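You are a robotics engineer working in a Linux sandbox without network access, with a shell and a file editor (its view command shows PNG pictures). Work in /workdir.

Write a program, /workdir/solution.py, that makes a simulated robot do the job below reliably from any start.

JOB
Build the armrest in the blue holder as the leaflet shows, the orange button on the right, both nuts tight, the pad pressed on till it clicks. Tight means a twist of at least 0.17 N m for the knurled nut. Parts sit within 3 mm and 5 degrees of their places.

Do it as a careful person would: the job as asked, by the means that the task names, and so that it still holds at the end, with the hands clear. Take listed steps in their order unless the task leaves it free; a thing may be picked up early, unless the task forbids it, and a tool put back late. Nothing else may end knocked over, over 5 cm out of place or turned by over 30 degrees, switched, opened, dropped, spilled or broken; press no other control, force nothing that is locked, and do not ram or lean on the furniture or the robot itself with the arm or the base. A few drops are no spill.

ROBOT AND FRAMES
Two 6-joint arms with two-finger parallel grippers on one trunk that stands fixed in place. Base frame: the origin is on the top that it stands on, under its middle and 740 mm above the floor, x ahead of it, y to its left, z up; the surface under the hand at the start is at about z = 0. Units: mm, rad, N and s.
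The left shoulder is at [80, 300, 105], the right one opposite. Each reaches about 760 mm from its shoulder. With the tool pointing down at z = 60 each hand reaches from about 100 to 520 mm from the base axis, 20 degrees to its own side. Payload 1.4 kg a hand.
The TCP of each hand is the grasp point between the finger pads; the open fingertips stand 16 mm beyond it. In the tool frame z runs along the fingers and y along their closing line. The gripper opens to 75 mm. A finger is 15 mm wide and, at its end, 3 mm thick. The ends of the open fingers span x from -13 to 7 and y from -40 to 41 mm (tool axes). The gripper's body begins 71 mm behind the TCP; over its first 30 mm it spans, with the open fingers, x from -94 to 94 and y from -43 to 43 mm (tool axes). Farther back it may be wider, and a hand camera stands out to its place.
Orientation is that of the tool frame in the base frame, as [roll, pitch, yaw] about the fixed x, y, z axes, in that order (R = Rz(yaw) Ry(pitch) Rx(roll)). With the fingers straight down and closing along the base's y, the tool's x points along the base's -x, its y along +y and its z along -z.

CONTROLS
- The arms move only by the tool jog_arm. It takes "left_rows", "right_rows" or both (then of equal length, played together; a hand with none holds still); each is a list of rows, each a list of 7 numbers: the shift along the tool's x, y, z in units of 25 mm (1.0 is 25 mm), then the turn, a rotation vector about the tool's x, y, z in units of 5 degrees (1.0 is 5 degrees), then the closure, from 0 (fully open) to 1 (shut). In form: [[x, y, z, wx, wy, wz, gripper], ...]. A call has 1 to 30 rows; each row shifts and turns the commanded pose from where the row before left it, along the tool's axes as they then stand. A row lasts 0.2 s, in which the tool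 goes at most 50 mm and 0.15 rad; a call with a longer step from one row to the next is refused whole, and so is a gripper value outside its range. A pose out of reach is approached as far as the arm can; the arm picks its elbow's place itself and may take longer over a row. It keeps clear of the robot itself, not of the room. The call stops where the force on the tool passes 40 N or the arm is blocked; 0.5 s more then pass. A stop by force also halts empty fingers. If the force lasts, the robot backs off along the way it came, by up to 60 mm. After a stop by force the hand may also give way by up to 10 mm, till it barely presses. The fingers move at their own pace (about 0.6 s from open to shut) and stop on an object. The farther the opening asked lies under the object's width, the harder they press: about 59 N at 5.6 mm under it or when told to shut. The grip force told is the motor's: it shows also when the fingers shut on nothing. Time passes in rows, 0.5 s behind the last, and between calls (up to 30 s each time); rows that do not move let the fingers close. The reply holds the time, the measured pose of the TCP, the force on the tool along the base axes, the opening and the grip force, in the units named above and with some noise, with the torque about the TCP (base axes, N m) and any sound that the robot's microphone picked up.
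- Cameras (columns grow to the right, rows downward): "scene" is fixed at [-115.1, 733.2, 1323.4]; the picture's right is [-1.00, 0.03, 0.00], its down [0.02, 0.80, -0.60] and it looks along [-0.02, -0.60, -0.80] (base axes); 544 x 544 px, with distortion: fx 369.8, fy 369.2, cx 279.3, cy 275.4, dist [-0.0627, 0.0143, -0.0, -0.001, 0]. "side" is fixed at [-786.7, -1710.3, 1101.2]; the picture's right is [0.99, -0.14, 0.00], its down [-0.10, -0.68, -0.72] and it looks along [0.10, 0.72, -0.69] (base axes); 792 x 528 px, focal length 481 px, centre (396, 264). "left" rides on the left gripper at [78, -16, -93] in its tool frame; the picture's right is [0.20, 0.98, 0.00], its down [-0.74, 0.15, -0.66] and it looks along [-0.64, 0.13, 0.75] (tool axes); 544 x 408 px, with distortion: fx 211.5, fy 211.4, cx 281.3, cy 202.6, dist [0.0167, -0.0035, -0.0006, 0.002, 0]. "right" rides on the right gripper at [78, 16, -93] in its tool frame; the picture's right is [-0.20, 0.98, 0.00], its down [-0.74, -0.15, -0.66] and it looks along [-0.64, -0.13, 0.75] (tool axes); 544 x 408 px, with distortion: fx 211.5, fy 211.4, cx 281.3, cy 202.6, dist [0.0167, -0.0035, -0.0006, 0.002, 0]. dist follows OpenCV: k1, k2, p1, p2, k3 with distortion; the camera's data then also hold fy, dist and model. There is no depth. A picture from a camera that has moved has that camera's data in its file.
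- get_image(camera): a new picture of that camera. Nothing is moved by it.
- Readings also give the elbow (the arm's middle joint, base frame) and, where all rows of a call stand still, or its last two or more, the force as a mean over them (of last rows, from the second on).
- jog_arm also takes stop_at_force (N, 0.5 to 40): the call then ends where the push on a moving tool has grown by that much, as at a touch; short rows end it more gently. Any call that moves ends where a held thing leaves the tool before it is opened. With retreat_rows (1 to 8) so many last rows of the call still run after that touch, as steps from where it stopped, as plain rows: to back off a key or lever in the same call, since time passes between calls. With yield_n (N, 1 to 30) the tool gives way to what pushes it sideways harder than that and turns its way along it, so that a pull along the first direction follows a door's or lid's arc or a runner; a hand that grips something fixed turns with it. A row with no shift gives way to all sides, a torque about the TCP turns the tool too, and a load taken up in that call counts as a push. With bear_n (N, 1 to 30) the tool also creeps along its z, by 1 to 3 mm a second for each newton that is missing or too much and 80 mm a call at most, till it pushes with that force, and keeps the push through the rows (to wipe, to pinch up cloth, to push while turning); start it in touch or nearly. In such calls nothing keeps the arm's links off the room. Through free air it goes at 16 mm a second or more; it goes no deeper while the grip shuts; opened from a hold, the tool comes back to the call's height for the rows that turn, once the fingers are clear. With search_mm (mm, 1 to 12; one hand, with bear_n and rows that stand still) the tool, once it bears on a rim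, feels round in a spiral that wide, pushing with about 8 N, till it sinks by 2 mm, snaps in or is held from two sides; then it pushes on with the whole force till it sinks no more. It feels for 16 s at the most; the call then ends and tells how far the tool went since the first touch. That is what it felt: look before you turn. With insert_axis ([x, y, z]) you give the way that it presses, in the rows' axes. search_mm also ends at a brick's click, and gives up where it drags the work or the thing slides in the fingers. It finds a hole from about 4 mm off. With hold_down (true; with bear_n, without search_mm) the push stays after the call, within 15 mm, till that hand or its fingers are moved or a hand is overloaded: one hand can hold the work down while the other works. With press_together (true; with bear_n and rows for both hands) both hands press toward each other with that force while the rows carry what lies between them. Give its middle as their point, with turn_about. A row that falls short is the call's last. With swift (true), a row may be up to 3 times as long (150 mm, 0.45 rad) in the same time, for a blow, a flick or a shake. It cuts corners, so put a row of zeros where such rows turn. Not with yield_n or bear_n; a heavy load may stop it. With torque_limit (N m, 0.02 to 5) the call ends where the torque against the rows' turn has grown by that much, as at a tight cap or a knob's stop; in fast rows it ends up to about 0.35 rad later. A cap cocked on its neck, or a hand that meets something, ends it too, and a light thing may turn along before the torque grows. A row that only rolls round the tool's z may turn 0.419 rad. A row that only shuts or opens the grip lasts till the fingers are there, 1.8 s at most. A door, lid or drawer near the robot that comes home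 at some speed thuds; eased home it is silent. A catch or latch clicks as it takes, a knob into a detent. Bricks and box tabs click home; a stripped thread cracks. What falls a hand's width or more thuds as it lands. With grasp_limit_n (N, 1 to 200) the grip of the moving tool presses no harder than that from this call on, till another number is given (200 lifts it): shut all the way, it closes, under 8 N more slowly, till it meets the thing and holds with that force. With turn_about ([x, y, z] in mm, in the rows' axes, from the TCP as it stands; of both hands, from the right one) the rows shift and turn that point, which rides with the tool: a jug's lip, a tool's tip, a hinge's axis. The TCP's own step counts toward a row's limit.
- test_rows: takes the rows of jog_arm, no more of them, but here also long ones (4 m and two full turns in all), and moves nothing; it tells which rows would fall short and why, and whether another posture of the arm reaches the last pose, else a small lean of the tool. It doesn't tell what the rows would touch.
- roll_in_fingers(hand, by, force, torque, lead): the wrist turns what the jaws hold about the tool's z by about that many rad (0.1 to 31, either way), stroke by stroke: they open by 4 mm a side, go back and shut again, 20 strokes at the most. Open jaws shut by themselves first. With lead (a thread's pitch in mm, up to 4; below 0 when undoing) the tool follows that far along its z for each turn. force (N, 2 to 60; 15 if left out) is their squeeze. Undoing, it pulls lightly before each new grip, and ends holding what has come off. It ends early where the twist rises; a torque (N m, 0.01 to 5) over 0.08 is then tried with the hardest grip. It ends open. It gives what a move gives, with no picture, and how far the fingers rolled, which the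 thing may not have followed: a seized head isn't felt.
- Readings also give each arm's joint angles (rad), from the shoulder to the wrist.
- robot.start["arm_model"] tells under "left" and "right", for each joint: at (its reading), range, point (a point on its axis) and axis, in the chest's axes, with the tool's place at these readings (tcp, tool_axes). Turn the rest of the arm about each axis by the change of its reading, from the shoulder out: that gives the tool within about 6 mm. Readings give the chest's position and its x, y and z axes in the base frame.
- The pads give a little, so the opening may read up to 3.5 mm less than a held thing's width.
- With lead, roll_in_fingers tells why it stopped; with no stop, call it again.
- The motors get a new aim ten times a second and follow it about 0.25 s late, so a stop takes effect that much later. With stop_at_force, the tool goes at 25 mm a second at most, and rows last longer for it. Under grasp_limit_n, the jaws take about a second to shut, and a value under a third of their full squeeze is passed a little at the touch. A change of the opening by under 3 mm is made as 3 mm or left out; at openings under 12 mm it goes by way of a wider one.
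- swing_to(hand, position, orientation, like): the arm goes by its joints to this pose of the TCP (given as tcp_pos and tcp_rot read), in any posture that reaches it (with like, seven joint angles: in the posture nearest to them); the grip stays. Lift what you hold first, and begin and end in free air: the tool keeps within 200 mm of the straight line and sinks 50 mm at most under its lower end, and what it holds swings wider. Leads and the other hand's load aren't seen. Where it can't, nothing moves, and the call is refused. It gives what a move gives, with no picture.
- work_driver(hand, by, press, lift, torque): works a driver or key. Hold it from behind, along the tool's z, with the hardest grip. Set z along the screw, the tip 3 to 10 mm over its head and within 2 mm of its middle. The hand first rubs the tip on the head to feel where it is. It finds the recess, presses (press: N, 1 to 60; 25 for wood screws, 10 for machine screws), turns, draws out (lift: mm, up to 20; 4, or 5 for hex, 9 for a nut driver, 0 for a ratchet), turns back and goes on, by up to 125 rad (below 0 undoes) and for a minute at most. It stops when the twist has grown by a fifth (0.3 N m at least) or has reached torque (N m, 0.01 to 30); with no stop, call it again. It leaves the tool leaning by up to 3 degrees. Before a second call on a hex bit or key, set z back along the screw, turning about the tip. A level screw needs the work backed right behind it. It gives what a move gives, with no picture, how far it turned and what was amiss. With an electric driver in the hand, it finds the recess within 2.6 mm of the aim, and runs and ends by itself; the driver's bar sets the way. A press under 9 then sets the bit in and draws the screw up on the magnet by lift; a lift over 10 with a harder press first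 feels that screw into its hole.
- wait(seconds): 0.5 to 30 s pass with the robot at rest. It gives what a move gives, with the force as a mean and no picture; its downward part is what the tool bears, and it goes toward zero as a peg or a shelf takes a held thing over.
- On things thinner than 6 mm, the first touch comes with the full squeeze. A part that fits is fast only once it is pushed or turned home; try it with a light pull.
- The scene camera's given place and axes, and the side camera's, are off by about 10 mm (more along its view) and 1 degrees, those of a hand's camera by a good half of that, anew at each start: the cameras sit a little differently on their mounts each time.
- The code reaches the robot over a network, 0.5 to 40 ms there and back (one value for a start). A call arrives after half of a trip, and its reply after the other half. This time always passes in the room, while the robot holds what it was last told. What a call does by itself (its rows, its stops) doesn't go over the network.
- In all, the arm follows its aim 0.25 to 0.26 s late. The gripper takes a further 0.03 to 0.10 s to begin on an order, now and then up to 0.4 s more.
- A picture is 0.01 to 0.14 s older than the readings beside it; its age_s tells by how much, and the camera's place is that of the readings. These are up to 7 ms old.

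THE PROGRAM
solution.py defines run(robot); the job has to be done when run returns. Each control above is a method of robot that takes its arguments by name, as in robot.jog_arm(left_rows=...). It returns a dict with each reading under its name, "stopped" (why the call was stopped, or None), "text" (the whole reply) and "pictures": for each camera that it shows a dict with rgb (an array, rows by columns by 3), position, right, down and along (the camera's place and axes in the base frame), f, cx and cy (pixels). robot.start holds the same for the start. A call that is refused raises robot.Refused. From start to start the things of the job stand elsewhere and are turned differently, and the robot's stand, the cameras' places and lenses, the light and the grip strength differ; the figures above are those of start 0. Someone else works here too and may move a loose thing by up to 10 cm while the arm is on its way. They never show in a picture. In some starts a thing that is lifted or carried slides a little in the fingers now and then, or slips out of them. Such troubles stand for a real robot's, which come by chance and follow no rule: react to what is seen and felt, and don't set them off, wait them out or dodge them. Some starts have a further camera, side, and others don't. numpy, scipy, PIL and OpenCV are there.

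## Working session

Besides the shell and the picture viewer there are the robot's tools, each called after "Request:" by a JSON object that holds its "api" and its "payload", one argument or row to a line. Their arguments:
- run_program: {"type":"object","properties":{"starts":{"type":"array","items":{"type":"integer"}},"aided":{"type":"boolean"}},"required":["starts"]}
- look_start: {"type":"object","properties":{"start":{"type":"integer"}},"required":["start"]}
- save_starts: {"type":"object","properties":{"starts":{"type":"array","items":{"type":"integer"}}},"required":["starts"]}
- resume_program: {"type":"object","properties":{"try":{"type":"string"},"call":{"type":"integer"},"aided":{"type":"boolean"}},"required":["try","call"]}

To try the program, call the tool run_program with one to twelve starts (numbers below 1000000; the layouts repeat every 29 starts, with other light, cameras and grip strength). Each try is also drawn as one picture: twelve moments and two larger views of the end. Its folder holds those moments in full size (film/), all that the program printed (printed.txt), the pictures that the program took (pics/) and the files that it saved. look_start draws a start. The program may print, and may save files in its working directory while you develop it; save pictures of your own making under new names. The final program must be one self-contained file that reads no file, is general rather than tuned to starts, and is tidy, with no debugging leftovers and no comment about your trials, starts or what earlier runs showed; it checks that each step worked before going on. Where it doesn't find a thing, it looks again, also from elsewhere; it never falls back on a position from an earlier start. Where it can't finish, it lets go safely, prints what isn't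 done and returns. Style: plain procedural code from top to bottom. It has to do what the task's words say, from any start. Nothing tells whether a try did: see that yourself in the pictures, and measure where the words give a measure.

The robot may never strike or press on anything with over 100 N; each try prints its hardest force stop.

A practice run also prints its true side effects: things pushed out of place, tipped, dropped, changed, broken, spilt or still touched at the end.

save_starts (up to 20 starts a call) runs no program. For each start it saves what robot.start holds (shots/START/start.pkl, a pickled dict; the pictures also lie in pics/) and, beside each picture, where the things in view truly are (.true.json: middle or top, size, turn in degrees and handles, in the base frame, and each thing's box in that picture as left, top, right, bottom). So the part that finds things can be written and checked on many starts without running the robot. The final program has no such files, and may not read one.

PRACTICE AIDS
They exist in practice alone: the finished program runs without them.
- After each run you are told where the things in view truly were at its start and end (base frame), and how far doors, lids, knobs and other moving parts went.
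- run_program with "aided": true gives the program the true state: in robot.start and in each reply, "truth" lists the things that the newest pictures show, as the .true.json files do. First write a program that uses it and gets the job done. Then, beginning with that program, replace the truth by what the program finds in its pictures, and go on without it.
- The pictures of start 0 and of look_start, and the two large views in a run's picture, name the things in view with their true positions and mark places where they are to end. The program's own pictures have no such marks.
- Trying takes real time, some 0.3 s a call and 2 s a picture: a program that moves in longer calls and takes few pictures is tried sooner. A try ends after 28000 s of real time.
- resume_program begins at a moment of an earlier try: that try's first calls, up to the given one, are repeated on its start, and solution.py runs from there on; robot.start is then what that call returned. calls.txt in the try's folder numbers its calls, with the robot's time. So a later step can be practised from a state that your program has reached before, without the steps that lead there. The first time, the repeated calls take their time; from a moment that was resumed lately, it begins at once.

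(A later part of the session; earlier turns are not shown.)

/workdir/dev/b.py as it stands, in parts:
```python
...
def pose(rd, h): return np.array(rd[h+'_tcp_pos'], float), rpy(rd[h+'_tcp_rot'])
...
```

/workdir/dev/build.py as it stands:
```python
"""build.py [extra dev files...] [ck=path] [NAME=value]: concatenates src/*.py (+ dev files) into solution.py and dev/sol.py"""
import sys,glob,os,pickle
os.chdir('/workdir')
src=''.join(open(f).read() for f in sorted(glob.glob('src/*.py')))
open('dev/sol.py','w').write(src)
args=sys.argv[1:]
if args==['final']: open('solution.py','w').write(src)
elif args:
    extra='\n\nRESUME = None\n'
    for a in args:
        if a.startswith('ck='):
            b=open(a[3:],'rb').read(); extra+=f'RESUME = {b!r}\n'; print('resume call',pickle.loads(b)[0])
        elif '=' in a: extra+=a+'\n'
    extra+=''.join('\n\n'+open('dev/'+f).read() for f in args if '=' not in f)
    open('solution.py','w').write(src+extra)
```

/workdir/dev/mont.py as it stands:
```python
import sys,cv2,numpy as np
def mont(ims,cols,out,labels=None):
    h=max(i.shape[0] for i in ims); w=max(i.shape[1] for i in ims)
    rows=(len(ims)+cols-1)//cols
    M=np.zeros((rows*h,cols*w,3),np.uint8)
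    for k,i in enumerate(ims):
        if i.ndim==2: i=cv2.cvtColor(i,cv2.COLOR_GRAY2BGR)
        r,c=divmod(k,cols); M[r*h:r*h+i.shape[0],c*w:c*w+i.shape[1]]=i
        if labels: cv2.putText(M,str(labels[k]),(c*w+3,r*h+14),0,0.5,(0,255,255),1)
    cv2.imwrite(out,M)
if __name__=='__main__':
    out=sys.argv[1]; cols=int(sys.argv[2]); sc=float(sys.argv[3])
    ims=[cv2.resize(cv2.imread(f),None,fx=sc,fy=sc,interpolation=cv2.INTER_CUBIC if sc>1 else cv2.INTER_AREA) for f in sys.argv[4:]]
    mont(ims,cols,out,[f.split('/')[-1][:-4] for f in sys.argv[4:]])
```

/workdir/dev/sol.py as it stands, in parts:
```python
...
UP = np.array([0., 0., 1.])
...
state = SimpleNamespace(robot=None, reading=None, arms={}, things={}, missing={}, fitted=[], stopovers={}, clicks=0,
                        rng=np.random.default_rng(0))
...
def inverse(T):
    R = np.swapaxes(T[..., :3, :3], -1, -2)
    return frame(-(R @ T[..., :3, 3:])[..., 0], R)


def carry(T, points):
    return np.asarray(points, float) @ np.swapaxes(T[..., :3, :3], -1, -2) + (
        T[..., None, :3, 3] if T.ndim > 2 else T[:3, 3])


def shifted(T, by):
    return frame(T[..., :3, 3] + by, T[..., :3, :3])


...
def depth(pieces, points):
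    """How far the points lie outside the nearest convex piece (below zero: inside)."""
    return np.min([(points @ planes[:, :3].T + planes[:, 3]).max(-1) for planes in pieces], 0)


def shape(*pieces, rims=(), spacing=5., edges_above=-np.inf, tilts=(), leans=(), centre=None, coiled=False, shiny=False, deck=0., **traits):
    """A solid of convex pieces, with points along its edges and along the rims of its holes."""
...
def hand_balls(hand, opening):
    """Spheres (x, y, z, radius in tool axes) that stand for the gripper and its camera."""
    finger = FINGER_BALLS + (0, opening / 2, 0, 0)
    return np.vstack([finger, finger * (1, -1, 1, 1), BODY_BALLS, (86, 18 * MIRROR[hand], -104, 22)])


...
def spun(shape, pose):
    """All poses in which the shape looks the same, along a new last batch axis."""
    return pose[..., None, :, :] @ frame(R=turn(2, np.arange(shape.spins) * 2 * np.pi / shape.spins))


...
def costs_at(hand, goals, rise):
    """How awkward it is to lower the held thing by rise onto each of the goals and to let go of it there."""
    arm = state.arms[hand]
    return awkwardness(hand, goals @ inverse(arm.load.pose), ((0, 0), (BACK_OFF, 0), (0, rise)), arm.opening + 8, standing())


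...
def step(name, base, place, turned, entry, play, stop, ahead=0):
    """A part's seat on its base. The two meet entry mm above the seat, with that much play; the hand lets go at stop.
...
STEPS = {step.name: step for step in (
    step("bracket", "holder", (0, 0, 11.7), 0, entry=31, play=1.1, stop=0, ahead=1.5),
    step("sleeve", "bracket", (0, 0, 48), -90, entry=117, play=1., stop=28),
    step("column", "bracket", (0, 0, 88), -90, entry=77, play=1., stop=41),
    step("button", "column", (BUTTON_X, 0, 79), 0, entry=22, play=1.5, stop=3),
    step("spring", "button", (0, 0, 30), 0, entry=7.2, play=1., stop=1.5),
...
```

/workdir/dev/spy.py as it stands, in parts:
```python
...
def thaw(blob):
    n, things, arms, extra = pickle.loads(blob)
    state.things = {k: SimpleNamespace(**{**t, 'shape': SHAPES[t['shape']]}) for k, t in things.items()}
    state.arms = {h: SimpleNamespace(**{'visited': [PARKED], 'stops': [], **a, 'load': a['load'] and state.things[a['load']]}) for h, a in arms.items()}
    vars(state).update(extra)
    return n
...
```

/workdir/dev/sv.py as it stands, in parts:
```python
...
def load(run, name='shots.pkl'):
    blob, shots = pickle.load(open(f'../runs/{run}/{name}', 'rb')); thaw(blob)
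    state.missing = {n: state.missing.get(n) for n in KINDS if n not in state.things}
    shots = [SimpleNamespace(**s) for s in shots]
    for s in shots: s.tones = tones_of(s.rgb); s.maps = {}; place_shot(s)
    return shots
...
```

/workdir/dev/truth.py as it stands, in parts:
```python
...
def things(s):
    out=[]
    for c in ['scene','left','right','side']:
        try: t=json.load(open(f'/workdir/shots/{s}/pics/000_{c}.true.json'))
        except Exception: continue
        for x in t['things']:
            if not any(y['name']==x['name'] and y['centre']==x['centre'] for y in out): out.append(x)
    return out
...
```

```bash
cd /workdir && cat src/e_see.py
```

```text
# ---------------------------------------------------------------- pictures

OPPONENT = np.array([[.33, .34, .33], [.8, -.8, 0], [.4, .4, -.8]], np.float32)
FREE_ROWS, NEAR = 275, 125.


def camera_place(picture):
    axes = np.array([picture["right"], picture["down"], picture["along"]], float).T
    return frame(picture["position"], Rotation.from_matrix(axes).as_matrix())


def stance_of(hand):
    """A record of how the arm stands; its drift is what the pictures add to the joint readings."""
    arm = state.arms[hand]
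    if arm.stance is None or abs(arm.stance.motors - arm.motors).max() > .0015 or abs(arm.stance.opening - arm.opening) > 1:
        near = arm.stance is not None and abs(arm.stance.motors - arm.motors).max() < .35
        arm.stance = SimpleNamespace(hand=hand, motors=arm.motors, way=arm.way, opening=arm.opening, burden=arm.burden,
                                     drift=arm.stance.drift if near else np.zeros(6))
    return arm.stance


def place_shot(shot):
    """Works out where the tools and the camera were when the picture was taken."""
    for stance in shot.stances.values():
        stance.q = true_angles(stance.hand, stance.motors, stance.way, stance.burden)
        stance.pose = nudged(linkage(stance.hand, stance.q)[2], stance.drift)
    arm = state.arms[shot.hand]
    shot.pose = shot.stances[shot.hand].pose @ nudged(arm.mount, arm.errors[MOUNT])
    return shot


def tones_of(rgb):
    """Brightness and two colour contrasts, with the grain smoothed."""
    return cv2.GaussianBlur(rgb.astype(np.float32) @ OPPONENT.T, (0, 0), .6)


def take(hand):
    """A picture from this hand's camera."""
    picture = state.robot.get_image(camera=hand)["pictures"][hand]
    arm = state.arms[hand]
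    arm.motors = solve_joints(hand, camera_place(picture) @ inverse(arm.mount), as_read=True)
    stance_of(hand).motors = arm.motors
    rgb = picture["rgb"][:FREE_ROWS + 10].copy()
    return place_shot(SimpleNamespace(hand=hand, rgb=rgb, tones=tones_of(rgb), maps={}, lens=arm.lens, dist=arm.dist,
                                      size=arm.size, stances={h: stance_of(h) for h in HANDS}))


def project(shot, points):
    """The pixels of points, and which of them lie in the usable part of the picture."""
    x, y, z = np.moveaxis((points - shot.pose[:3, 3]) @ shot.pose[:3, :3], -1, 0)
    x, y = x / np.maximum(z, 1), y / np.maximum(z, 1)
    k1, k2, p1, p2, k3 = shot.dist
    r2 = np.minimum(x * x + y * y, 3.5)
    gain = 1 + r2 * (k1 + r2 * (k2 + r2 * k3))
    u = shot.lens[0, 2] + shot.lens[0, 0] * (x * gain + 2 * p1 * x * y + p2 * (r2 + 2 * x * x))
    v = shot.lens[1, 2] + shot.lens[1, 1] * (y * gain + 2 * p2 * x * y + p1 * (r2 + 2 * y * y))
    return np.stack([u, v], -1), (z > 25) & (u > 3) & (u < shot.size[1] - 4) & (v > 3) & (v < FREE_ROWS)


def sample(image, pixels):
    """The image's values at rows of pixels."""
    return cv2.remap(image, pixels.astype(np.float32), None, cv2.INTER_LINEAR, borderMode=cv2.BORDER_REPLICATE)


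def fingers(stance):
    return [SimpleNamespace(shape=FINGERS[side], pose=frame((0, side * stance.opening / 2, 0)), hand=stance.hand)
            for side in (1, -1)]


def pose_in(shot, thing):
    return thing.pose if thing.hand is None else shot.stances[thing.hand].pose @ thing.pose


def hidden_by(shape, pose, eye, points, swell):
    """Which points the solid, grown by swell, hides from the eye."""
    eye, points = carry(inverse(pose), eye), carry(inverse(pose), points)
    hidden = np.zeros(len(points), bool)
    near = distance_to_sight(shape.middle[None], eye, points)[:, 0] < shape.reach + 3
    for planes in shape.pieces if near.any() else ():
        start = points[near] @ planes[:, :3].T + planes[:, 3] - swell
        change = planes[:, :3] @ eye + planes[:, 3] - swell - start
        crossing = -start / np.where(abs(change) < 1e-9, 1e-9, change)
        hidden[near] |= (np.where(change < 0, crossing, 0).max(1).clip(0) <
                         np.where(change >= 0, crossing, 1).min(1).clip(None, 1))
    return hidden


def distance_to_sight(centres, eye, points):
    """The distances of the centres (columns) from the lines of sight to the points (rows)."""
    rays, centres = points - eye, centres - eye
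    share = (rays @ centres.T / (rays ** 2).sum(1)[:, None]).clip(0, 1)
    return norm(centres - share[..., None] * rays[:, None])


def unhidden(shot, points, things, own=None):
    """Which points the camera sees past the robot and those things."""
    eye, far = shot.pose[:3, 3], shot.stances[OTHER[shot.hand]]
    seen = project(shot, points)[1]
    for other in fingers(shot.stances[shot.hand]) + fingers(far) + FOOT_PLATES + things:
        if seen.any() and not (other.shape is own and other.hand):
            swell = 1.2 if other.hand else .3
            seen[seen] = ~hidden_by(other.shape, pose_in(shot, other), eye, points[seen], swell)
    centres, radii = arm_balls(far.hand, far.q, far.opening)
    bulk = np.vstack([np.c_[centres, radii][radii > 13]] + FIXTURES)
    seen[seen] = (distance_to_sight(bulk[:, :3], eye, points[seen]) > bulk[:, 3] * .85).all(1)
    return seen


def visible_edges(shot, thing):
    """The numbers of the thing's edge points that show in the picture, and which of them are on its outline."""
    shape, pose, eye = thing.shape, pose_in(shot, thing), shot.pose[:3, 3]
    sight = unit(carry(inverse(pose), eye) - shape.at)
    first, second = (shape.n1 * sight).sum(1) > 0, (shape.n2 * sight).sum(1) > 0
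    index = np.flatnonzero(np.where(shape.sharp, first | second, first != second))
    points = carry(pose, shape.at[index])
    seen = unhidden(shot, points, [other for other in state.things.values() if other is not thing], shape)
    seen[seen] = ~hidden_by(shape, pose, eye, points[seen], -.35)
    index = index[seen]
    return index, ((first != second) | shape.on_rim)[index]


def busy_map(shot, glinting):
    """Where the picture is full of fine lines, as on a coil of wire; against the table some of them glint."""
    if "busy" not in shot.maps:
        brightness = shot.tones[..., 0] + 60
        small, middling, large = (cv2.getStructuringElement(cv2.MORPH_ELLIPSE, (size, size)) for size in (3, 5, 7))
        slopes = sum((cv2.Sobel(shot.tones, -1, *order, scale=1 / 8) ** 2).sum(-1) for order in ((1, 0), (0, 1))) / brightness ** 2
        ridges = cv2.morphologyEx(np.log(brightness), cv2.MORPH_TOPHAT, large) ** 2
        lines = cv2.erode(cv2.morphologyEx(slopes / (slopes + .035 ** 2), cv2.MORPH_CLOSE, middling), small)
        glints = cv2.dilate(cv2.morphologyEx(ridges / (ridges + .07 ** 2), cv2.MORPH_CLOSE, large), small)
        shot.maps["busy"] = {False: lines, True: np.minimum(lines, glints)}
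    return shot.maps["busy"][glinting]


def match_edges(shot, thing, index, reach):
    """Looks up to reach pixels across each edge point for the picture's edge; very near edges count in coarser pixels."""
    shape, pose = thing.shape, pose_in(shot, thing)
    points = carry(pose, shape.at[index])
    pixels, *moved = project(shot, points + np.r_[np.zeros((1, 3)), np.eye(3) * .1][:, None])[0]
    motion = (np.stack(moved, -1) - pixels[..., None]) * 10
    along = (motion @ (shape.along[index] @ pose[:3, :3].T)[..., None])[..., 0]
    size = np.minimum(norm(along) * shape.length[index], 6) / 6
    along = unit(along)
    across = along[:, ::-1] * (1, -1)
    steps, coarse = np.arange(-2 * reach - 3, 2 * reach + 4) / 2, np.maximum(NEAR / norm(points - shot.pose[:3, 3]), 1)[:, None]
    line = pixels[:, None] + steps[:, None] * (across * coarse)[:, None]
    image = busy_map(shot, bool(pose[2, 3] < 20)) if shape.coiled else shot.tones
    before, middle, after = (sample(image, line + side * along[:, None]) for side in (-1.2, 0, 1.2))
    profile = (before + middle + after) / 3
    if shape.coiled:
        outward = np.sign((across * (pixels - project(shot, carry(pose, shape.middle))[0])).sum(1))
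        contrast, level = (profile[:, :-2] - profile[:, 2:]) * outward[:, None], 4.
    else:
        contrast = norm(profile[:, 2:] - profile[:, :-2]) - .2 * norm(after - before)[:, 1:-1]
        level = profile[:, 2:-2, 0] + 60
    low, peak, high = contrast[:, :-2], contrast[:, 1:-1], contrast[:, 2:]
    offsets = steps[2:-2] + .25 * (low - high) / np.minimum(low - 2 * peak + high, -1e-6)
    strength = np.where((peak >= low) & (peak > high), peak.clip(0), 0) / level
    belief = strength ** 2 / (strength ** 2 + .028 ** 2)
    best = np.arange(len(index)), (belief * np.exp(-2 * (steps[2:-2] / (reach + .5)) ** 2)).argmax(1)
    return SimpleNamespace(points=points, pixels=pixels, pull=(across[:, None] @ motion)[:, 0] / coarse, size=size,
                           offset=offsets[best].clip(-reach - 1, reach + 1), belief=belief[best])


def support(shots, thing, holes_only=False):
    """The share of the thing's visible outline that the pictures bear out, and that outline's length in pixels."""
    good = total = 0.
    for shot in shots:
        index, outline = visible_edges(shot, thing)
        outline &= thing.shape.on_rim[index] | (not holes_only)
        if outline.any():
            match = match_edges(shot, thing, index[outline], 2)
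            good += match.size @ (match.belief * np.exp(-match.offset ** 2 / 2.5))
            total += match.size.sum()
    return good / max(total, 1e-6), total * 6


def about(point, R=np.eye(3)):
    """Turns a nudge about the point, given in the axes R, into a twist about the base's origin."""
    M = np.kron(np.eye(2), R)
    M[:3, 3:] = np.cross(point, R.T).T
    return M


def common_features(shots):
    """For each two pictures that show the same small features, the cameras' rays to them."""
    sift, features, ties = cv2.SIFT_create(700, contrastThreshold=.02), [], []
    for shot in shots:
        spots, marks = sift.detectAndCompute(cv2.cvtColor(shot.rgb[:FREE_ROWS], cv2.COLOR_RGB2GRAY), None)
        if len(spots) > 8:
            flat = cv2.undistortPoints(np.array([[spot.pt] for spot in spots]) - .25, shot.lens, shot.dist)[:, 0]
            features.append((shot, unit(np.c_[flat, np.ones(len(flat))]), np.sqrt(marks / marks.sum(1, keepdims=True))))
    for (first, a, marks_a), (second, b, marks_b) in itertools.combinations(features, 2):
        unlike = 1 - marks_a @ marks_b.T
        best, (least, next_least) = unlike.argmin(1), np.partition(unlike, 1, 1)[:, :2].T
        good = (least < .55 * next_least) & (unlike.argmin(0)[best] == np.arange(len(a))) & (norm(a - b[best]) > .02)
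        if good.sum() > 5:
            ties.append((first, second, a[good], b[best[good]]))
    return ties


def ray_misses(first, second, a, b):
    """By how many pixels the rays of two cameras miss each other, and how that changes with a twist of the first."""
    (a, moment_a), (b, moment_b) = [(rays @ T[:3, :3].T, np.cross(T[:3, 3], rays @ T[:3, :3].T))
                                    for rays, T in ((a, first.pose), (b, second.pose))]
    base = second.pose[:3, 3] - first.pose[:3, 3]
    scale = first.lens[0, 0] / np.sqrt((np.cross(base, a) ** 2 + np.cross(base, b) ** 2).sum(1) + 400)
    change = np.c_[np.cross(a, b), np.cross(a, moment_b) + np.cross(moment_a, b)]
    return -(a * moment_b + b * moment_a).sum(1) * scale, change * scale[:, None]


def fit(shots, things, spreads, reaches=(8, 5, 3, 2, 2), drift=(.7, .15), ties=None, blind=.01):
    """Moves the things' edge models onto the pictures; spreads tell how far (mm, degrees) each pose may be off.

    A thing's size in a picture tells its distance to within blind mm. With ties, the arms are calibrated as well.
    """
    calibrate = ties is not None
    stances = list({id(s): s for shot in shots for s in shot.stances.values()}.values())
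    blocks = {id(item): slice(6 * i, 6 * i + 6) for i, item in enumerate(list(things) + stances)}
    count = 6 * len(blocks)
    error_blocks = {hand: slice(count + 30 * i, count + 30 * i + 30) for i, hand in enumerate(HANDS)}
    units = np.repeat((1, DEG), 3)
    stiffness = np.concatenate([np.multiply(s, units) for s in spreads] + [np.repeat(drift, 3) * units] * len(stances)
                               + [ERROR_SPREAD] * 2 * calibrate) ** -2.
    guesses, drifts = [thing.pose for thing in things], [stance.drift * (not calibrate) for stance in stances]
    pairs = [(shot, thing) for shot in shots
             for thing in list(things) + (fingers(shot.stances[shot.hand]) if calibrate else [])]

    def tool_motion(stance):
        M = np.zeros((6, len(stiffness)))
        M[:, blocks[id(stance)]] = about(stance.pose[:3, 3])
        if calibrate:
            J, load = jacobian(stance.hand, stance.q, np.zeros(3)), own_weight(stance.hand, stance.motors, stance.burden)
            M[:, error_blocks[stance.hand]] = np.hstack([J, J * load, J * stance.way, 0 * J, about(FOOT[stance.hand])])
        return M

    def camera_motion(shot):
        M = tool_motion(shot.stances[shot.hand])
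        if calibrate:
            M[:, error_blocks[shot.hand]][:, MOUNT] = about(shot.pose[:3, 3], shot.stances[shot.hand].pose[:3, :3])
        return M

    def add(offsets, J, M, weight, sight=np.zeros(3)):
        width = max(reach / 2, 1.)
        weight, nearing = weight / (1 + (offsets / width) ** 2) ** 2 / width, J[:, :3] @ sight
        weighted = J.T * weight
        weighted -= np.outer(weighted @ nearing, weight * nearing) / (weight @ nearing ** 2 + blind ** -2)
        H[:] += M.T @ (weighted @ J) @ M
        b[:] += M.T @ (weighted @ offsets)

    for round_number, reach in enumerate(reaches):
        cameras = {id(shot): camera_motion(place_shot(shot)) for shot in shots}
        if round_number in (0, len(reaches) - 2):
            edges = [visible_edges(shot, thing)[0] for shot, thing in pairs]
        H = np.diag(stiffness)
        b = -stiffness * np.concatenate([gap(guess, thing.pose) for guess, thing in zip(guesses, things)]
                                        + [stance.drift - usual for usual, stance in zip(drifts, stances)]
                                        + [state.arms[hand].errors - USUAL_ERRORS for hand in HANDS] * calibrate)
        for tie in ties or ():
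            add(*ray_misses(*tie), cameras[id(tie[0])] - cameras[id(tie[1])], .3)
        for (shot, thing), index in zip(pairs, edges):
            if len(index) < 4:
                continue
            parent = shot.stances.get(thing.hand)
            M = (tool_motion(parent) if parent else 0) - cameras[id(shot)]
            if id(thing) in blocks:
                M[:, blocks[id(thing)]] = about(pose_in(shot, thing)[:3, 3], parent.pose[:3, :3] if parent else np.eye(3))
            match = match_edges(shot, thing, index, reach)
            add(match.offset, np.c_[match.pull, np.cross(match.points, match.pull)], M,
                match.size * match.belief * (1 if id(thing) in blocks else .3), unit(match.points.mean(0) - shot.pose[:3, 3]))
        step = np.linalg.solve(H, b)
        for thing in things:
            thing.pose = nudged(thing.pose, step[blocks[id(thing)]])
        for stance in stances:
            stance.drift = stance.drift + step[blocks[id(stance)]]
        for hand in HANDS * calibrate:
            state.arms[hand].errors = state.arms[hand].errors + step[error_blocks[hand]]
    for shot in shots:
        place_shot(shot)
    return np.sqrt(np.diag(np.linalg.inv(H)))[:6 * len(things)].reshape(-1, 6) / units


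def edge_maps(shot, blur):
    """For eight directions, how much more of an edge runs across them at each pixel than round about."""
    if blur not in shot.maps:
        dx, dy = (cv2.Sobel(shot.tones, -1, *order, scale=1 / 8) / (shot.tones[..., :1] + 60) for order in ((1, 0), (0, 1)))
        xx, xy, yy = (dx * dx).sum(-1), (dx * dy).sum(-1), (dy * dy).sum(-1)
        direction = np.arctan2(2 * xy, xx - yy)
        belief = (xx + yy) / (xx + yy + .028 ** 2)
        maps = [belief * np.cos(direction - np.float32(k * np.pi / 4)).clip(0) ** 2 for k in range(8)]
        maps = [cv2.GaussianBlur(m, (0, 0), blur) - cv2.GaussianBlur(m, (0, 0), 3 * blur) for m in maps]
        shot.maps[blur] = (np.array(maps) * 100 * blur).round().clip(-127, 127).astype(np.int8)
    return shot.maps[blur]


def edge_scores(shot, thing, index, poses, blur):
    """How well those edge points of the thing meet the picture's edges, for each of many poses."""
    shape, parent = thing.shape, shot.stances[thing.hand].pose if thing.hand else np.eye(4)
    pixels, seen = project(shot, carry(parent @ poses, shape.at[index]))
    along = project(shot, carry(parent @ poses, shape.at[index] + shape.along[index]))[0] - pixels
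    sector = np.round(np.arctan2(along[..., 0], -along[..., 1]) * 8 / np.pi).astype(int) % 8
    column, row = np.moveaxis(np.round(pixels).astype(int) * seen[..., None], -1, 0)
    return (edge_maps(shot, blur)[sector, row, column] * seen * np.minimum(norm(along) * shape.length[index], 6)).sum(-1)


def evolve(poses, pivot, spread, scores):
    """Scatters poses about a point of the shape, ever more finely round the best ones; returns the best and its score."""
    for score, (count, share, kept) in zip(scores, ((1500, 1, 25), (400, .25, 8), (400, .08, 1))):
        parents = poses[np.arange(count) % len(poses)]
        scatter = state.rng.normal(size=(count, 6)) * spread * np.repeat((1, DEG), 3) * share
        at = parents[:, :3, :3] @ pivot + parents[:, :3, 3]
        poses = np.vstack([poses, frame(at + scatter[:, :3], Rotation.from_rotvec(scatter[:, 3:]).as_matrix()) @ shifted(parents, -at)])
        merits = score(poses)
        poses = poses[np.argsort(-merits)[:kept]]
    return poses[0], merits.max()


def comb(shots, thing, spread):
    """Leaves the thing at that pose round its own whose edges match best."""
    edges = [visible_edges(shot, thing)[0] for shot in shots]
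    edges = [index[::len(index) // 90 + 1] for index in edges]
    pivot = inverse(thing.pose)[:3, 3] if thing.hand else thing.shape.middle
    scores = [lambda poses, blur=blur: sum(edge_scores(shot, thing, index, poses, blur) for shot, index in zip(shots, edges))
              for blur in (3.5, 1.8, 1.)]
    thing.pose = evolve(thing.pose[None], pivot, spread, scores)[0]


def align(shot, things, span=7.):
    """Shifts the camera, or the other hand if that holds them, across the line of sight until the things match best."""
    sight = unit(carry(pose_in(shot, things[0]), things[0].shape.middle) - shot.pose[:3, 3])
    across = unit(np.cross(sight, shot.pose[:3, 1]))
    steps = np.stack(np.meshgrid(*[np.linspace(-span, span, 21)] * 2), -1).reshape(-1, 2)
    shifts, score = steps @ np.array([across, np.cross(sight, across)]), 0
    for thing in things:
        index, axes = visible_edges(shot, thing)[0], shot.stances[thing.hand].pose[:3, :3] if thing.hand else np.eye(3)
        stride = len(index) // 300 + 1
        score += stride * edge_scores(shot, thing, index[::stride], shifted(thing.pose, shifts @ axes), 1.4)
    best = shifts[((score.clip(0) + 200) / (2 + (norm(steps) / span) ** 2)).argmax()]
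    stance = shot.stances[things[0].hand or shot.hand]
    stance.drift = stance.drift + np.r_[best if things[0].hand else -best, 0, 0, 0]
    place_shot(shot)


def recover(shots, thing, spread, wide_spread, guesses, good):
    """Fits one thing; while the pictures bear that out poorly, combs round other guesses. Keeps the best support."""
    fit(shots, [thing], [spread])
    best = support(shots, thing)[0], thing.pose
    for guess, enough in zip(guesses, [good] * 2 + [good - .15] * len(guesses)):
        if best[0] < enough:
            thing.pose = guess
            comb(shots, thing, wide_spread)
            fit(shots, [thing], [spread], reaches=(4, 3, 2, 2))
            shown, length = support(shots, thing)
            best = max(best, (shown * length / (length + 8) - .06, thing.pose), key=lambda pair: pair[0])
    thing.support, thing.pose = best
```

```bash
cd /workdir && cat src/f_find.py
```

```text
# ---------------------------------------------------------------- finding things

CELL, STEP, WHOLE_TABLE = 3., 4, ((-30, 760), (-640, 640))
ON_TABLE, LOOSE = (1.5, 1.5, 1, .3, .3, 2), (2, 2, 2, 8, 8, 8)


def table_points(shot):
    """Where the lines of sight through a coarse grid of pixels come down to the table."""
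    grid = np.mgrid[0:FREE_ROWS:STEP, 0:shot.size[1]:STEP][::-1].transpose(1, 2, 0) + (STEP - 1) / 2
    flat = cv2.undistortPoints(grid.reshape(-1, 1, 2), shot.lens, shot.dist)[:, 0]
    rays = np.c_[flat, np.ones(len(flat))] @ shot.pose[:3, :3].T
    return (shot.pose[:3, 3] + rays * (1 - shot.pose[2, 3]) / np.minimum(rays[:, 2:], -.05)).reshape(*grid.shape[:2], 3)


def colours_of(shot):
    """Each pixel's colour, as compared with the table's in the same picture."""
    if "colours" not in shot.maps:
        colours = np.log(cv2.GaussianBlur(shot.rgb[:FREE_ROWS].astype(np.float32), (0, 0), .6) + 12) @ OPPONENT.T
        points, table = table_points(shot), np.array([4.85, .12, .22])
        near = colours[::STEP, ::STEP][norm(points[..., :2] - (300, 0)) < 650]
        for width in (.08, .05, .03, .03):
            weights = np.exp(-(((near - table) / (.4, width / 2, width)) ** 2).sum(1) / 2)
            table = (weights @ near + 5 * table) / (weights.sum() + 5)
        shot.maps["colours"] = colours - table.astype(np.float32)
    return shot.maps["colours"]


def likeness(shot, kind):
    """Two maps: how likely each pixel shows that kind of thing, and whether anything known stands in the way."""
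    own, table = (np.exp(-(((colours_of(shot) - np.float32(mean)) / np.float32(spread)) ** 2).sum(-1) / 2) / np.prod(spread) ** .5
                  for mean, spread in (COLOURS[kind], COLOURS["table"]))
    points = table_points(shot)
    clear = unhidden(shot, points.reshape(-1, 3), [thing for thing in state.things.values() if not thing.shape.deck])
    clear = cv2.resize(clear.reshape(points.shape[:2]).astype(np.float32), None, fx=STEP, fy=STEP)[:FREE_ROWS]
    clear = cv2.erode(clear, np.ones((7, 7), np.uint8))
    return np.dstack([clear * own / (own + table + .04 / np.prod(COLOURS[kind][1]) ** .5), clear]).astype(np.float32)


def presence(views, points):
    """For rows of points, the share of the views in which they have the colour that is sought."""
    total = np.zeros(points.shape[:-1] + (2,))
    for shot, maps in views:
        pixels, seen = project(shot, points)
        total += sample(maps, pixels) * (seen * (400 / np.maximum(norm(points - shot.pose[:3, 3]), 250)) ** 2)[..., None]
    return total[..., 0] / (total[..., 1] + .7)


def probes(shape, rest):
    """Points just inside the edges of the resting shape, and points just outside them."""
    shell = max(shape.reach / 6, 5)
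    edges = state.rng.choice(len(shape.at), 6000, p=shape.length / shape.length.sum())
    points = shape.at[edges] + state.rng.normal(size=(6000, 3)) * shell * .6
    outside, heights = depth(shape.pieces, points), carry(rest, points)[:, 2]
    inner, outer = outside < -.5, (outside > shell / 3) & (heights > -1)
    if shape.shiny:  # its upright faces mirror the table
        inner &= depth(shape.pieces, points + 4 * rest[2, :3]) > 0
        outer &= abs(heights - np.median(heights[inner])) < shell
    return points[inner][:50], points[outer][:70]


def floor_under(points, *but):
    """The points straight below these on the table, or on the shelf that stands there."""
    floor = points * (1, 1, 0)
    for shelf in standing(*but):
        if shelf.shape.deck:
            inside = depth(shelf.shape.pieces, carry(inverse(shelf.pose), points * (1, 1, 0) + 3 * UP)) < 0
            floor[..., 2] += shelf.shape.deck * inside
    return floor


def seeds(views, inner, outer, region):
    """The places and headings in the region (x and y spans) at which the inner points, and not the outer, show the colour."""
    height, radius = np.percentile(inner[:, 2], 40), int(norm(np.vstack([inner, outer])[:, :2]).max() / CELL) + 2
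    grid = floor_under(np.stack(np.meshgrid(*[np.arange(*span, CELL) for span in region], 0, indexing="ij"), -1)[:, :, 0])
    free = (room_to(standing() + FOOT_PLATES, grid + UP * max(height, 5), 0.) > 3) & (norm(grid[..., :2]) > 62)
    found = presence(views, grid + UP * height).astype(np.float32)
    turns, scores = turn(2, np.linspace(0, 2 * np.pi, 2 * radius, endpoint=False)), []
    for R in turns:
        pattern = np.zeros((2 * radius + 1,) * 2, np.float32)
        for points, weight in ((inner, 1), (outer, -.8)):
            np.add.at(pattern, tuple(((points @ R[:2].T / CELL).round().astype(int) + radius).T), weight / len(points))
        scores.append(cv2.filter2D(found, -1, cv2.GaussianBlur(pattern, (0, 0), .8), borderType=cv2.BORDER_CONSTANT))
    best = np.max(scores, 0) * free
    peaks = np.argwhere((best == cv2.dilate(best, np.ones((radius + 3,) * 2, np.uint8))) & (best > best.max() * .4))
    peaks = tuple(peaks[np.argsort(-best[tuple(peaks.T)])[:6]].T)
    return frame(grid[peaks], turns[np.array([score[peaks] for score in scores]).argmax(0)])


def new_thing(name, pose):
    return SimpleNamespace(name=name, shape=SHAPES[name.split()[-1]], pose=pose, hand=None, spread=LOOSE, merit=0.)


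def half_turned(shape, pose):
    return pose @ frame(shape.middle, turn(2, np.pi)) @ frame(-shape.middle)


def candidates(views, name, region, rest):
    """The likely poses of the named thing in the region, resting that way, as things with a merit."""
    shape, found = SHAPES[KINDS[name]], []
    inner, outer = probes(shape, rest)
    for seed in seeds(views, carry(rest, inner), carry(rest, outer), region):
        near = [view for view in views if project(view[0], carry(seed @ rest, inner))[1].mean() > .4]
        near = sorted(near, key=lambda view: norm((view[0].pose - seed)[:3, 3]))[:10]
        shots = [shot for shot, _ in near]

        def contrast(poses):
            return presence(near, carry(poses, inner)).mean(1) - .8 * presence(near, carry(poses, outer)).mean(1)

        pose, colour = evolve(seed @ frame(R=turn(2, np.arange(50) * np.pi / 25)) @ rest, shape.middle,
                              (shape.reach / 4, shape.reach / 4, 3, 0, 0, 25), [contrast] * 3)
        if colour < .2 or np.median(room_to(standing(), carry(pose, inner), 0., -np.inf)) < 1:
            continue
        if found and colour < .6 * max(thing.colour for thing in found):
            continue
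        for flip in range(1 + (shape.spins == 1)):
            thing = new_thing(name, half_turned(shape, pose) if flip else pose)
            comb(shots[:7], thing, (2 + shape.reach / 8, 2 + shape.reach / 8, 2.5, .3, .3, 9))
            fit(shots, [thing], [(5, 5, 4, 1, 1, 6)], reaches=(4, 3), drift=(.01, .01))
            settle(shots, thing)
            sunk = room_to(standing(), carry(thing.pose, inner), 0., -np.inf).min() < -2
            thing.merit = thing.support * colour * (1 if rest[2, 2] == 1 else .85) * (.3 if sunk else 1)
            thing.colour = colour
            found.append(thing)
    return found


def stand(thing):
    """Stands the thing on what is under it, if it is near one of its ways to rest."""
    shape = thing.shape
    rest = shape.rests[rest_like(shape, thing.pose)]
    floor, lowest = floor_under(carry(thing.pose, shape.middle), thing), carry(thing.pose, shape.corners)[:, 2].min()
    thing.spread = LOOSE
    if lean_of(shape, rest) @ lean_of(shape, thing.pose) > np.cos(14 * DEG) and abs(lowest - floor[2]) < 9:
        likes = spun(shape, thing.pose)[:, :3, :3] @ rest[:3, :3].T
        R = likes[likes[:, 2, 2].argmax()]
        thing.pose, thing.spread = frame(floor, turn(2, heading(R))) @ rest, ON_TABLE


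def adjust(shots, thing):
    """Fits a resting thing, and the cameras' places, to the pictures and notes how well they support it."""
    stand(thing)
    close = [shot for shot in shots if norm(carry(thing.pose, thing.shape.middle) - shot.pose[:3, 3]) < 220]
    for shot in close:
        align(shot, [thing])
    fit(shots, [thing], [np.multiply(thing.spread, (2, 2, 1.5, 1, 1, 2))], reaches=(4, 3, 2, 2),
        drift=(.5 + 1.5 * len(close) / max(len(shots), 1), .1))
    thing.support = support(shots, thing)[0]


def settle(shots, thing):
    """Adjusts the thing and puts the cameras back where they were."""
    drifts = [(stance, stance.drift) for shot in shots for stance in shot.stances.values()]
    adjust(shots, thing)
    for stance, drift in drifts:
        stance.drift = drift
    for shot in shots:
        place_shot(shot)


def lean_of(shape, pose):
    """Which way is up in the shape's axes, as far as it matters for a shape that looks the same when spun."""
    up = pose[2, :3]
    return up if shape.spins == 1 else np.r_[abs(up[:2]), up[2]] if shape.spins == 2 else np.r_[norm(up[:2]), up[2]]


def rest_like(shape, pose):
    """The number of that way to rest which is nearest to the pose."""
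    return np.argmax([lean_of(shape, rest) @ lean_of(shape, pose) for rest in shape.rests])


def remember(thing):
    state.things[thing.name] = thing
    state.missing.pop(thing.name, None)


def forget(thing, places):
    """Counts the thing as missing; it is likely to be near those places."""
    del state.things[thing.name]
    state.missing[thing.name] = np.array(places)


def find(shots, name, region=WHOLE_TABLE, least=.45, sure=.67):
    """Seeks a missing thing in the pictures, upright first and in other ways unless it is then sure."""
    views, shape, found = [(shot, likeness(shot, KINDS[name])) for shot in shots], SHAPES[KINDS[name]], []
    for rest in shape.rests + shape.leans:
        found = sorted(found + candidates(views, name, region, rest), key=lambda thing: -thing.merit)
        if found and found[0].support > sure and found[0].merit > .35 * sure:
            break
    report(name, found)
    if found and found[0].support > least and found[0].merit > .32 * least:
        remember(found[0])
    return name in state.things


def crossings(ties):
    """The points in space at which the rays to common features meet."""
    points = [np.zeros((0, 3))]
    for first, second, a, b in ties:
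        meet = abs(ray_misses(first, second, a, b)[0]) < 1
        a, b, base = a @ first.pose[:3, :3].T, b @ second.pose[:3, :3].T, second.pose[:3, 3] - first.pose[:3, 3]
        normal = np.cross(a, b)
        length = (np.cross(base, b) * normal).sum(1) / (normal ** 2).sum(1)
        points.append((first.pose[:3, 3] + a * length[:, None])[meet & (norm(normal) > .15) & (length > 0) & (length < 900)])
    return np.vstack(points)


def find_leaflet(shots, ties):
    """Finds the leaning sheet that most of the common features lie on."""
    points = crossings(ties)
    points = points[(points[:, 2] > 15) & (points[:, 2] < 265)]
    axes = turn(2, np.arange(-90, 91) * DEG)
    ahead, aside, up = np.moveaxis(points @ axes, -1, 0)
    front = ahead - up * 158 / 265
    votes = np.array([np.convolve(np.histogram(row, 400, (200, 1000))[0], np.ones(4), "same") for row in front])
    if votes.max() < 40:
        return
    best, step = np.unravel_index(votes.argmax(), votes.shape)
    middle = np.percentile(aside[best][abs(front[best] - 200 - 2 * step) < 5], (1, 99)).mean()
    leaflet = new_thing("leaflet", frame(axes[best] @ (200 + 2 * step + 96, middle, 0), axes[best]))
    comb(shots, leaflet, (22, 22, 3, .3, .3, .7))
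    settle(shots, leaflet)
    remember(leaflet)
```

```bash
cd /workdir && grep -n "button" runs/041_start147/log.txt | cut -c1-170 | head -60; cat dev/zoom.py dev/sv.py
```

```text
82:  button     161  | [ 346 -214   19] y107 t0 c0.48 s0.84 m0.40 | [ 345 -212   29] y17 t162L c0.46 s0.37 m0.15 | [ 346 -212   13] y-171 t79 c0.53 s0.28 m0.13
83:  inspect button right 3 [ 346.41 -214.41   18.64] 0 False 0.84
84:move button right 4.3 28.0 None [-0.77  0.   -0.64]
85:  pick button [  0.9  181.64] [ 0.57 -0.51 -0.02 -0.01  0.   -0.01] 299
86:  pick button [  0.79 210.83] [ 0.55 -0.56 -0.42 -0.02 -0.01 -0.01] 301
89:== checkpoint button_held call 305 t 579.8 cpu 166
91:  guide button [ -0.5  -1.5 -35.6  -0.1   0.2   0.4] [[0.92, 0.87], [0.93, 0.8]] 311
92:  guide button [ -0.   -0.6 -25.5   0.3  -0.4   1. ] [[0.91, 0.85], [0.92, 0.79]] 314
93:  guide button [  0.7  -0.4 -16.   -0.   -0.1   1.1] [[0.92, 0.91], [0.91, 0.77]] 317
94:  guide button [ -1.4  -0.4 -15.8  -0.4   1.9  -0. ] [[0.92, 0.91], [0.87, 0.78]] 320
95:  guide button [ -0.6  -0.6 -16.   -0.2   0.2   0.6] [[0.92, 0.89], [0.89, 0.82]] 323
96:  guide button [ -0.9  -0.5 -16.1  -0.4   2.3  -0.4] [[0.92, 0.88], [0.9, 0.79]] 326
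97:  guide button [ -0.5  -0.6 -16.5  -0.5   0.2  -0.2] [[0.92, 0.88], [0.9, 0.81]] 329
98:  guide button [ -1.3  -0.5 -16.9  -1.    1.7   0.3] [[0.93, 0.87], [0.91, 0.79]] 332
99:  guide button [ -1.5  -0.9 -17.1  -0.8   0.5   0. ] [[0.91, 0.86], [0.9, 0.82]] 335
100:  guide button [ -1.6  -0.8 -17.   -0.9   1.6   0.1] [[0.93, 0.89], [0.91, 0.81]] 338
101:  guide button [ -1.6  -1.  -16.9  -0.5   0.3   0. ] [[0.92, 0.85], [0.9, 0.82]] 341
102:  guide button [ -1.7  -0.8 -16.8  -0.8   1.8   0.1] [[0.92, 0.87], [0.91, 0.81]] 344
103:  guide button [ -2.3  -1.6 -24.   -0.6   0.1   0.2] [[0.9, 0.86], [0.92, 0.79]] 348
104:  guide button [ -1.   -0.1 -25.7  -0.6   0.5   0.1] [[0.91, 0.84], [0.91, 0.79]] 351
105:  guide button [ -0.5  -1.  -16.4  -0.    0.1  -0.8] [[0.93, 0.87], [0.89, 0.8]] 354
106:  guide button [ -1.7  -0.8 -16.3  -0.2   2.1  -0.4] [[0.93, 0.87], [0.9, 0.79]] 357
107:  guide button [ -1.3  -0.9 -16.5  -0.2   0.5   0.2] [[0.92, 0.86], [0.9, 0.8]] 360
108:  guide button [ -1.7  -0.9 -16.6  -0.4   2.1  -0.6] [[0.92, 0.86], [0.9, 0.79]] 363
109:  guide button [ -1.7  -0.9 -16.6  -0.3   0.3   0.2] [[0.92, 0.87], [0.9, 0.79]] 366
110:  guide button [ -1.9  -0.9 -16.7  -0.6   2.1  -0.7] [[0.92, 0.86], [0.9, 0.78]] 369
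111:  guide button [ -1.8  -1.  -16.9  -0.5   0.4   0. ] [[0.92, 0.86], [0.91, 0.8]] 372
112:  guide button [ -1.9  -0.9 -16.8  -0.7   1.9   0.3] [[0.93, 0.85], [0.92, 0.78]] 375
113:  guide button [ -1.9  -1.1 -16.9  -0.5   0.6  -0.1] [[0.93, 0.85], [0.9, 0.8]] 378
114:  guide button [ -1.8  -0.9 -16.8  -0.6   1.7  -0. ] [[0.93, 0.86], [0.9, 0.79]] 381
115:  guide button [ -1.5  -1.  -23.1  -0.8   0.3  -0. ] [[0.89, 0.82], [0.91, 0.78]] 385
116:  guide button [ -1.1  -1.5 -23.2  -0.6   0.5  -0.9] [[0.88, 0.79], [0.91, 0.8]] 388
117:  guide button [ -1.   -1.1 -16.3   0.    0.3  -1.1] [[0.93, 0.84], [0.91, 0.79]] 391
118:  guide button [ -1.7  -0.8 -16.4  -0.    2.   -0.5] [[0.93, 0.86], [0.9, 0.74]] 394
119:  guide button [ -1.5  -1.  -16.7  -0.2   0.4  -0.1] [[0.93, 0.85], [0.9, 0.78]] 397
120:  guide button [ -1.9  -0.9 -16.9  -0.7   2.    0.2] [[0.93, 0.86], [0.91, 0.77]] 400
121:  guide button [ -1.9  -1.3 -17.2  -0.8   0.4  -0.2] [[0.92, 0.83], [0.91, 0.77]] 403
122:  guide button [ -1.7  -0.9 -16.7  -0.3   1.2  -0.4] [[0.92, 0.84], [0.9, 0.78]] 406
123:  guide button [ -2.   -0.9 -16.8  -0.4   2.   -0.4] [[0.93, 0.87], [0.91, 0.79]] 409
124:  guide button [ -2.   -1.1 -17.   -0.6   0.5   0.6] [[0.92, 0.84], [0.9, 0.77]] 412
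125:  guide button [ -2.1  -1.1 -17.4  -1.1   2.2  -0.1] [[0.92, 0.81], [0.91, 0.78]] 415
126:  guide button [ -1.6  -1.3 -17.3  -0.8   0.   -0.2] [[0.93, 0.81], [0.92, 0.8]] 418
127:Trying again: the button does not go onto the column.
130:  guide button [ -0.3   0.  -34.6   0.3  -0.1   0.7] [[0.89, 0.89], [0.93, 0.82]] 429
131:  guide button [ -0.2  -0.5 -23.7   0.4  -0.4   0.9] [[0.89, 0.89], [0.88, 0.81]] 432
132:  guide button [ -0.6  -0.7 -16.6   0.3  -0.3   0.8] [[0.91, 0.89], [0.87, 0.81]] 435
133:  guide button [ -1.3  -0.5 -16.6   0.1   1.8  -0.3] [[0.92, 0.87], [0.87, 0.82]] 438
134:  guide button [ -1.1  -0.6 -16.9   0.1   0.2  -0.3] [[0.92, 0.89], [0.86, 0.83]] 441
135:  guide button [ -1.2  -0.4 -17.1  -0.1   1.5  -0.3] [[0.91, 0.9], [0.88, 0.8]] 444
136:  guide button [ -0.9  -0.6 -17.5  -0.3  -0.   -0.2] [[0.88, 0.87], [0.86, 0.83]] 447
137:  guide button [ -1.2  -0.5 -17.6  -0.7   1.6  -0. ] [[0.9, 0.88], [0.87, 0.81]] 450
138:  guide button [ -1.2  -0.8 -17.9  -0.7   0.1   0.1] [[0.89, 0.9], [0.87, 0.77]] 453
139:  guide button [ -1.3  -0.7 -18.   -1.1   1.5  -0.1] [[0.9, 0.93], [0.87, 0.82]] 456
140:  guide button [ -1.1  -0.6 -17.4  -0.2   0.2   0.1] [[0.89, 0.9], [0.87, 0.83]] 459
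141:  guide button [ -1.2  -0.5 -17.6  -0.6   2.3  -0.7] [[0.9, 0.9], [0.88, 0.82]] 462
142:  guide button [ -1.1  -1.  -23.8  -0.3   0.2  -0.2] [[0.87, 0.89], [0.87, 0.8]] 466
143:  guide button [ -0.1   0.9 -25.1  -0.3   0.8  -0.4] [[0.87, 0.9], [0.88, 0.81]] 469
144:  guide button [ -0.7  -0.9 -19.3  -0.8   0.7  -0.7] [[0.9, 0.9], [0.87, 0.82]] 472
145:  guide button [ -1.2  -0.5 -16.9   0.5   0.5  -0. ] [[0.9, 0.9], [0.86, 0.82]] 475
146:  guide button [ -1.5  -0.7 -17.3  -0.2   1.7   0.2] [[0.9, 0.91], [0.88, 0.81]] 478
"""zoom.py RUN:START size n...: enlarged crops round the first fitted thing, with (n) or without (np) the overlay"""
import sys
A=sys.argv; sys.argv=['x']; __name__='m'; exec(open('replay.py').read())
d=rundir(A[1]); LOG,F=pickle.load(open(d+'/log.pkl','rb')); size=int(A[2]); ims=[]; lab=[]
for n in A[3:]:
    rec=[f for f in F if f['n']<=int(n.rstrip('p'))][-1]; shots,things=restore(d,rec)
    for t,p in zip(things,rec['after']): t.pose=p
    for h,x in rec['drift'].items(): shots[-1].stances[h].drift=x
    for s in shots:
        place_shot(s); ims.append(draw(s,[] if n[-1]=='p' else things,s=400/size,crop=(carry(pose_in(s,things[0]),things[0].shape.middle),size,size))); lab.append(f'{rec["n"]} {s.hand}')
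mont(ims,4,'../view/a.png',lab)
import sys, glob, os
exec(open('sol.py').read()); exec(open('lib.py').read()); exec(open('spy.py').read())
from mont import mont
def load(run, name='shots.pkl'):
    blob, shots = pickle.load(open(f'../runs/{run}/{name}', 'rb')); thaw(blob)
    state.missing = {n: state.missing.get(n) for n in KINDS if n not in state.things}
    shots = [SimpleNamespace(**s) for s in shots]
    for s in shots: s.tones = tones_of(s.rgb); s.maps = {}; place_shot(s)
    return shots
if __name__ == '__main__':
    shots = load(sys.argv[1])
    mont([s.rgb[:300, :, ::-1][::-1, ::-1] for s in shots[int(sys.argv[2])::2]][:12], 3, '../view/a.png', list(range(int(sys.argv[2]), 26, 2)))
def aligned(run):
    if os.path.exists(f'../runs/{run}/aligned.pkl'): return load(run, 'aligned.pkl')
    shots = load(run); ties = common_features(shots)
    fit(shots, [], [], reaches=(30, 30, 20, 20, 14, 10, 7, 5, 3, 2, 2), ties=ties)
    pickle.dump((freeze(), [{k: v for k, v in vars(s).items() if k not in ('tones', 'maps')} for s in shots]), open(f'../runs/{run}/aligned.pkl', 'wb'))
    return shots
```

```bash
cd /workdir && export OPENBLAS_NUM_THREADS=1 && python dev/build.py >/dev/null; cd dev && cat > t.py <<'E'
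from sv import *
np.set_printoptions(precision=1,suppress=True,linewidth=200)
thaw(open('../runs/041_start147/ck_button_held.pkl','rb').read())
h='right'; arm=state.arms[h]; step=STEPS['button']; base=state.things['column']
goal=shifted(base.pose@step.seat,UP*step.stop); goals=spun(arm.load.shape,goal)
c=costs_at(h,goals,step.entry+7-step.stop); tools=goals@inverse(arm.load.pose)
for ci,T in zip(c,tools):
    L=inverse(base.pose)@T; b=hand_balls(h,arm.opening); cen=carry(L,b[:,:3]); 
    print(round(ci,1),'closing',L[:3,1],'z',L[:3,2],'room shut',(depth(base.shape.pieces,cen)-b[:,3]).min().round(1))
print(arm.load.pose, arm.opening)
LOG,F=pickle.load(open('../runs/041_start147/log.pkl','rb'))
rec=[f for f in F if f['n']<=323][-1]; thaw(rec['state']); arm=state.arms[h]
L=inverse(state.things['column'].pose)@arm.pose; print(L, arm.load.pose)
E
python t.py; python zoom.py 41:147 110 320p 320
```

```text
inf closing [0.5 0.9 0. ] z [ 0.7 -0.4 -0.6] room shut -1.5
inf closing [0.3 1.  0. ] z [ 0.7 -0.2 -0.6] room shut -1.5
inf closing [0. 1. 0.] z [ 0.8  0.  -0.6] room shut -10.7
inf closing [-0.3  1.   0. ] z [ 0.7  0.2 -0.6] room shut -10.7
inf closing [-0.5  0.9  0. ] z [ 0.7  0.4 -0.6] room shut -1.5
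inf closing [-0.7  0.7  0. ] z [ 0.5  0.5 -0.6] room shut -1.5
inf closing [-0.9  0.5  0. ] z [ 0.4  0.7 -0.6] room shut -1.5
inf closing [-1.   0.3  0. ] z [ 0.2  0.7 -0.6] room shut -1.5
inf closing [-1.  0.  0.] z [-0.   0.8 -0.6] room shut -1.5
inf closing [-1.  -0.3  0. ] z [-0.2  0.7 -0.6] room shut -1.5
inf closing [-0.9 -0.5  0. ] z [-0.4  0.7 -0.6] room shut -2.1
inf closing [-0.7 -0.7  0. ] z [-0.5  0.5 -0.6] room shut -5.7
inf closing [-0.5 -0.9  0. ] z [-0.7  0.4 -0.6] room shut -3.6
inf closing [-0.3 -1.   0. ] z [-0.7  0.2 -0.6] room shut -1.5
inf closing [-0. -1.  0.] z [-0.8 -0.  -0.6] room shut -1.5
inf closing [ 0.3 -1.   0. ] z [-0.7 -0.2 -0.6] room shut -1.5
inf closing [ 0.5 -0.9  0. ] z [-0.7 -0.4 -0.6] room shut -3.4
inf closing [ 0.7 -0.7  0. ] z [-0.5 -0.5 -0.6] room shut -5.7
inf closing [ 0.9 -0.5  0. ] z [-0.4 -0.7 -0.6] room shut -2.3
inf closing [ 1.  -0.3  0. ] z [-0.2 -0.7 -0.6] room shut -1.5
inf closing [ 1. -0.  0.] z [ 0.  -0.8 -0.6] room shut -1.5
inf closing [1.  0.3 0. ] z [ 0.2 -0.7 -0.6] room shut -1.5
inf closing [0.9 0.5 0. ] z [ 0.4 -0.7 -0.6] room shut -1.5
inf closing [0.7 0.7 0. ] z [ 0.5 -0.5 -0.6] room shut -1.5
[[-0.5  0.3 -0.8 17.8]
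 [ 0.5  0.9  0.  -0.2]
 [ 0.7 -0.4 -0.6 27.2]
 [ 0.   0.   0.   1. ]] 26.4
[[  0.3  -0.9  -0.4  52.7]
 [ -0.5  -0.5   0.7  -8.4]
 [ -0.8   0.   -0.6 126.4]
 [  0.    0.    0.    1. ]] [[-0.5  0.3 -0.8 17.9]
 [ 0.5  0.9  0.  -0.1]
 [ 0.7 -0.4 -0.6 27.2]
 [ 0.   0.   0.   1. ]]
```

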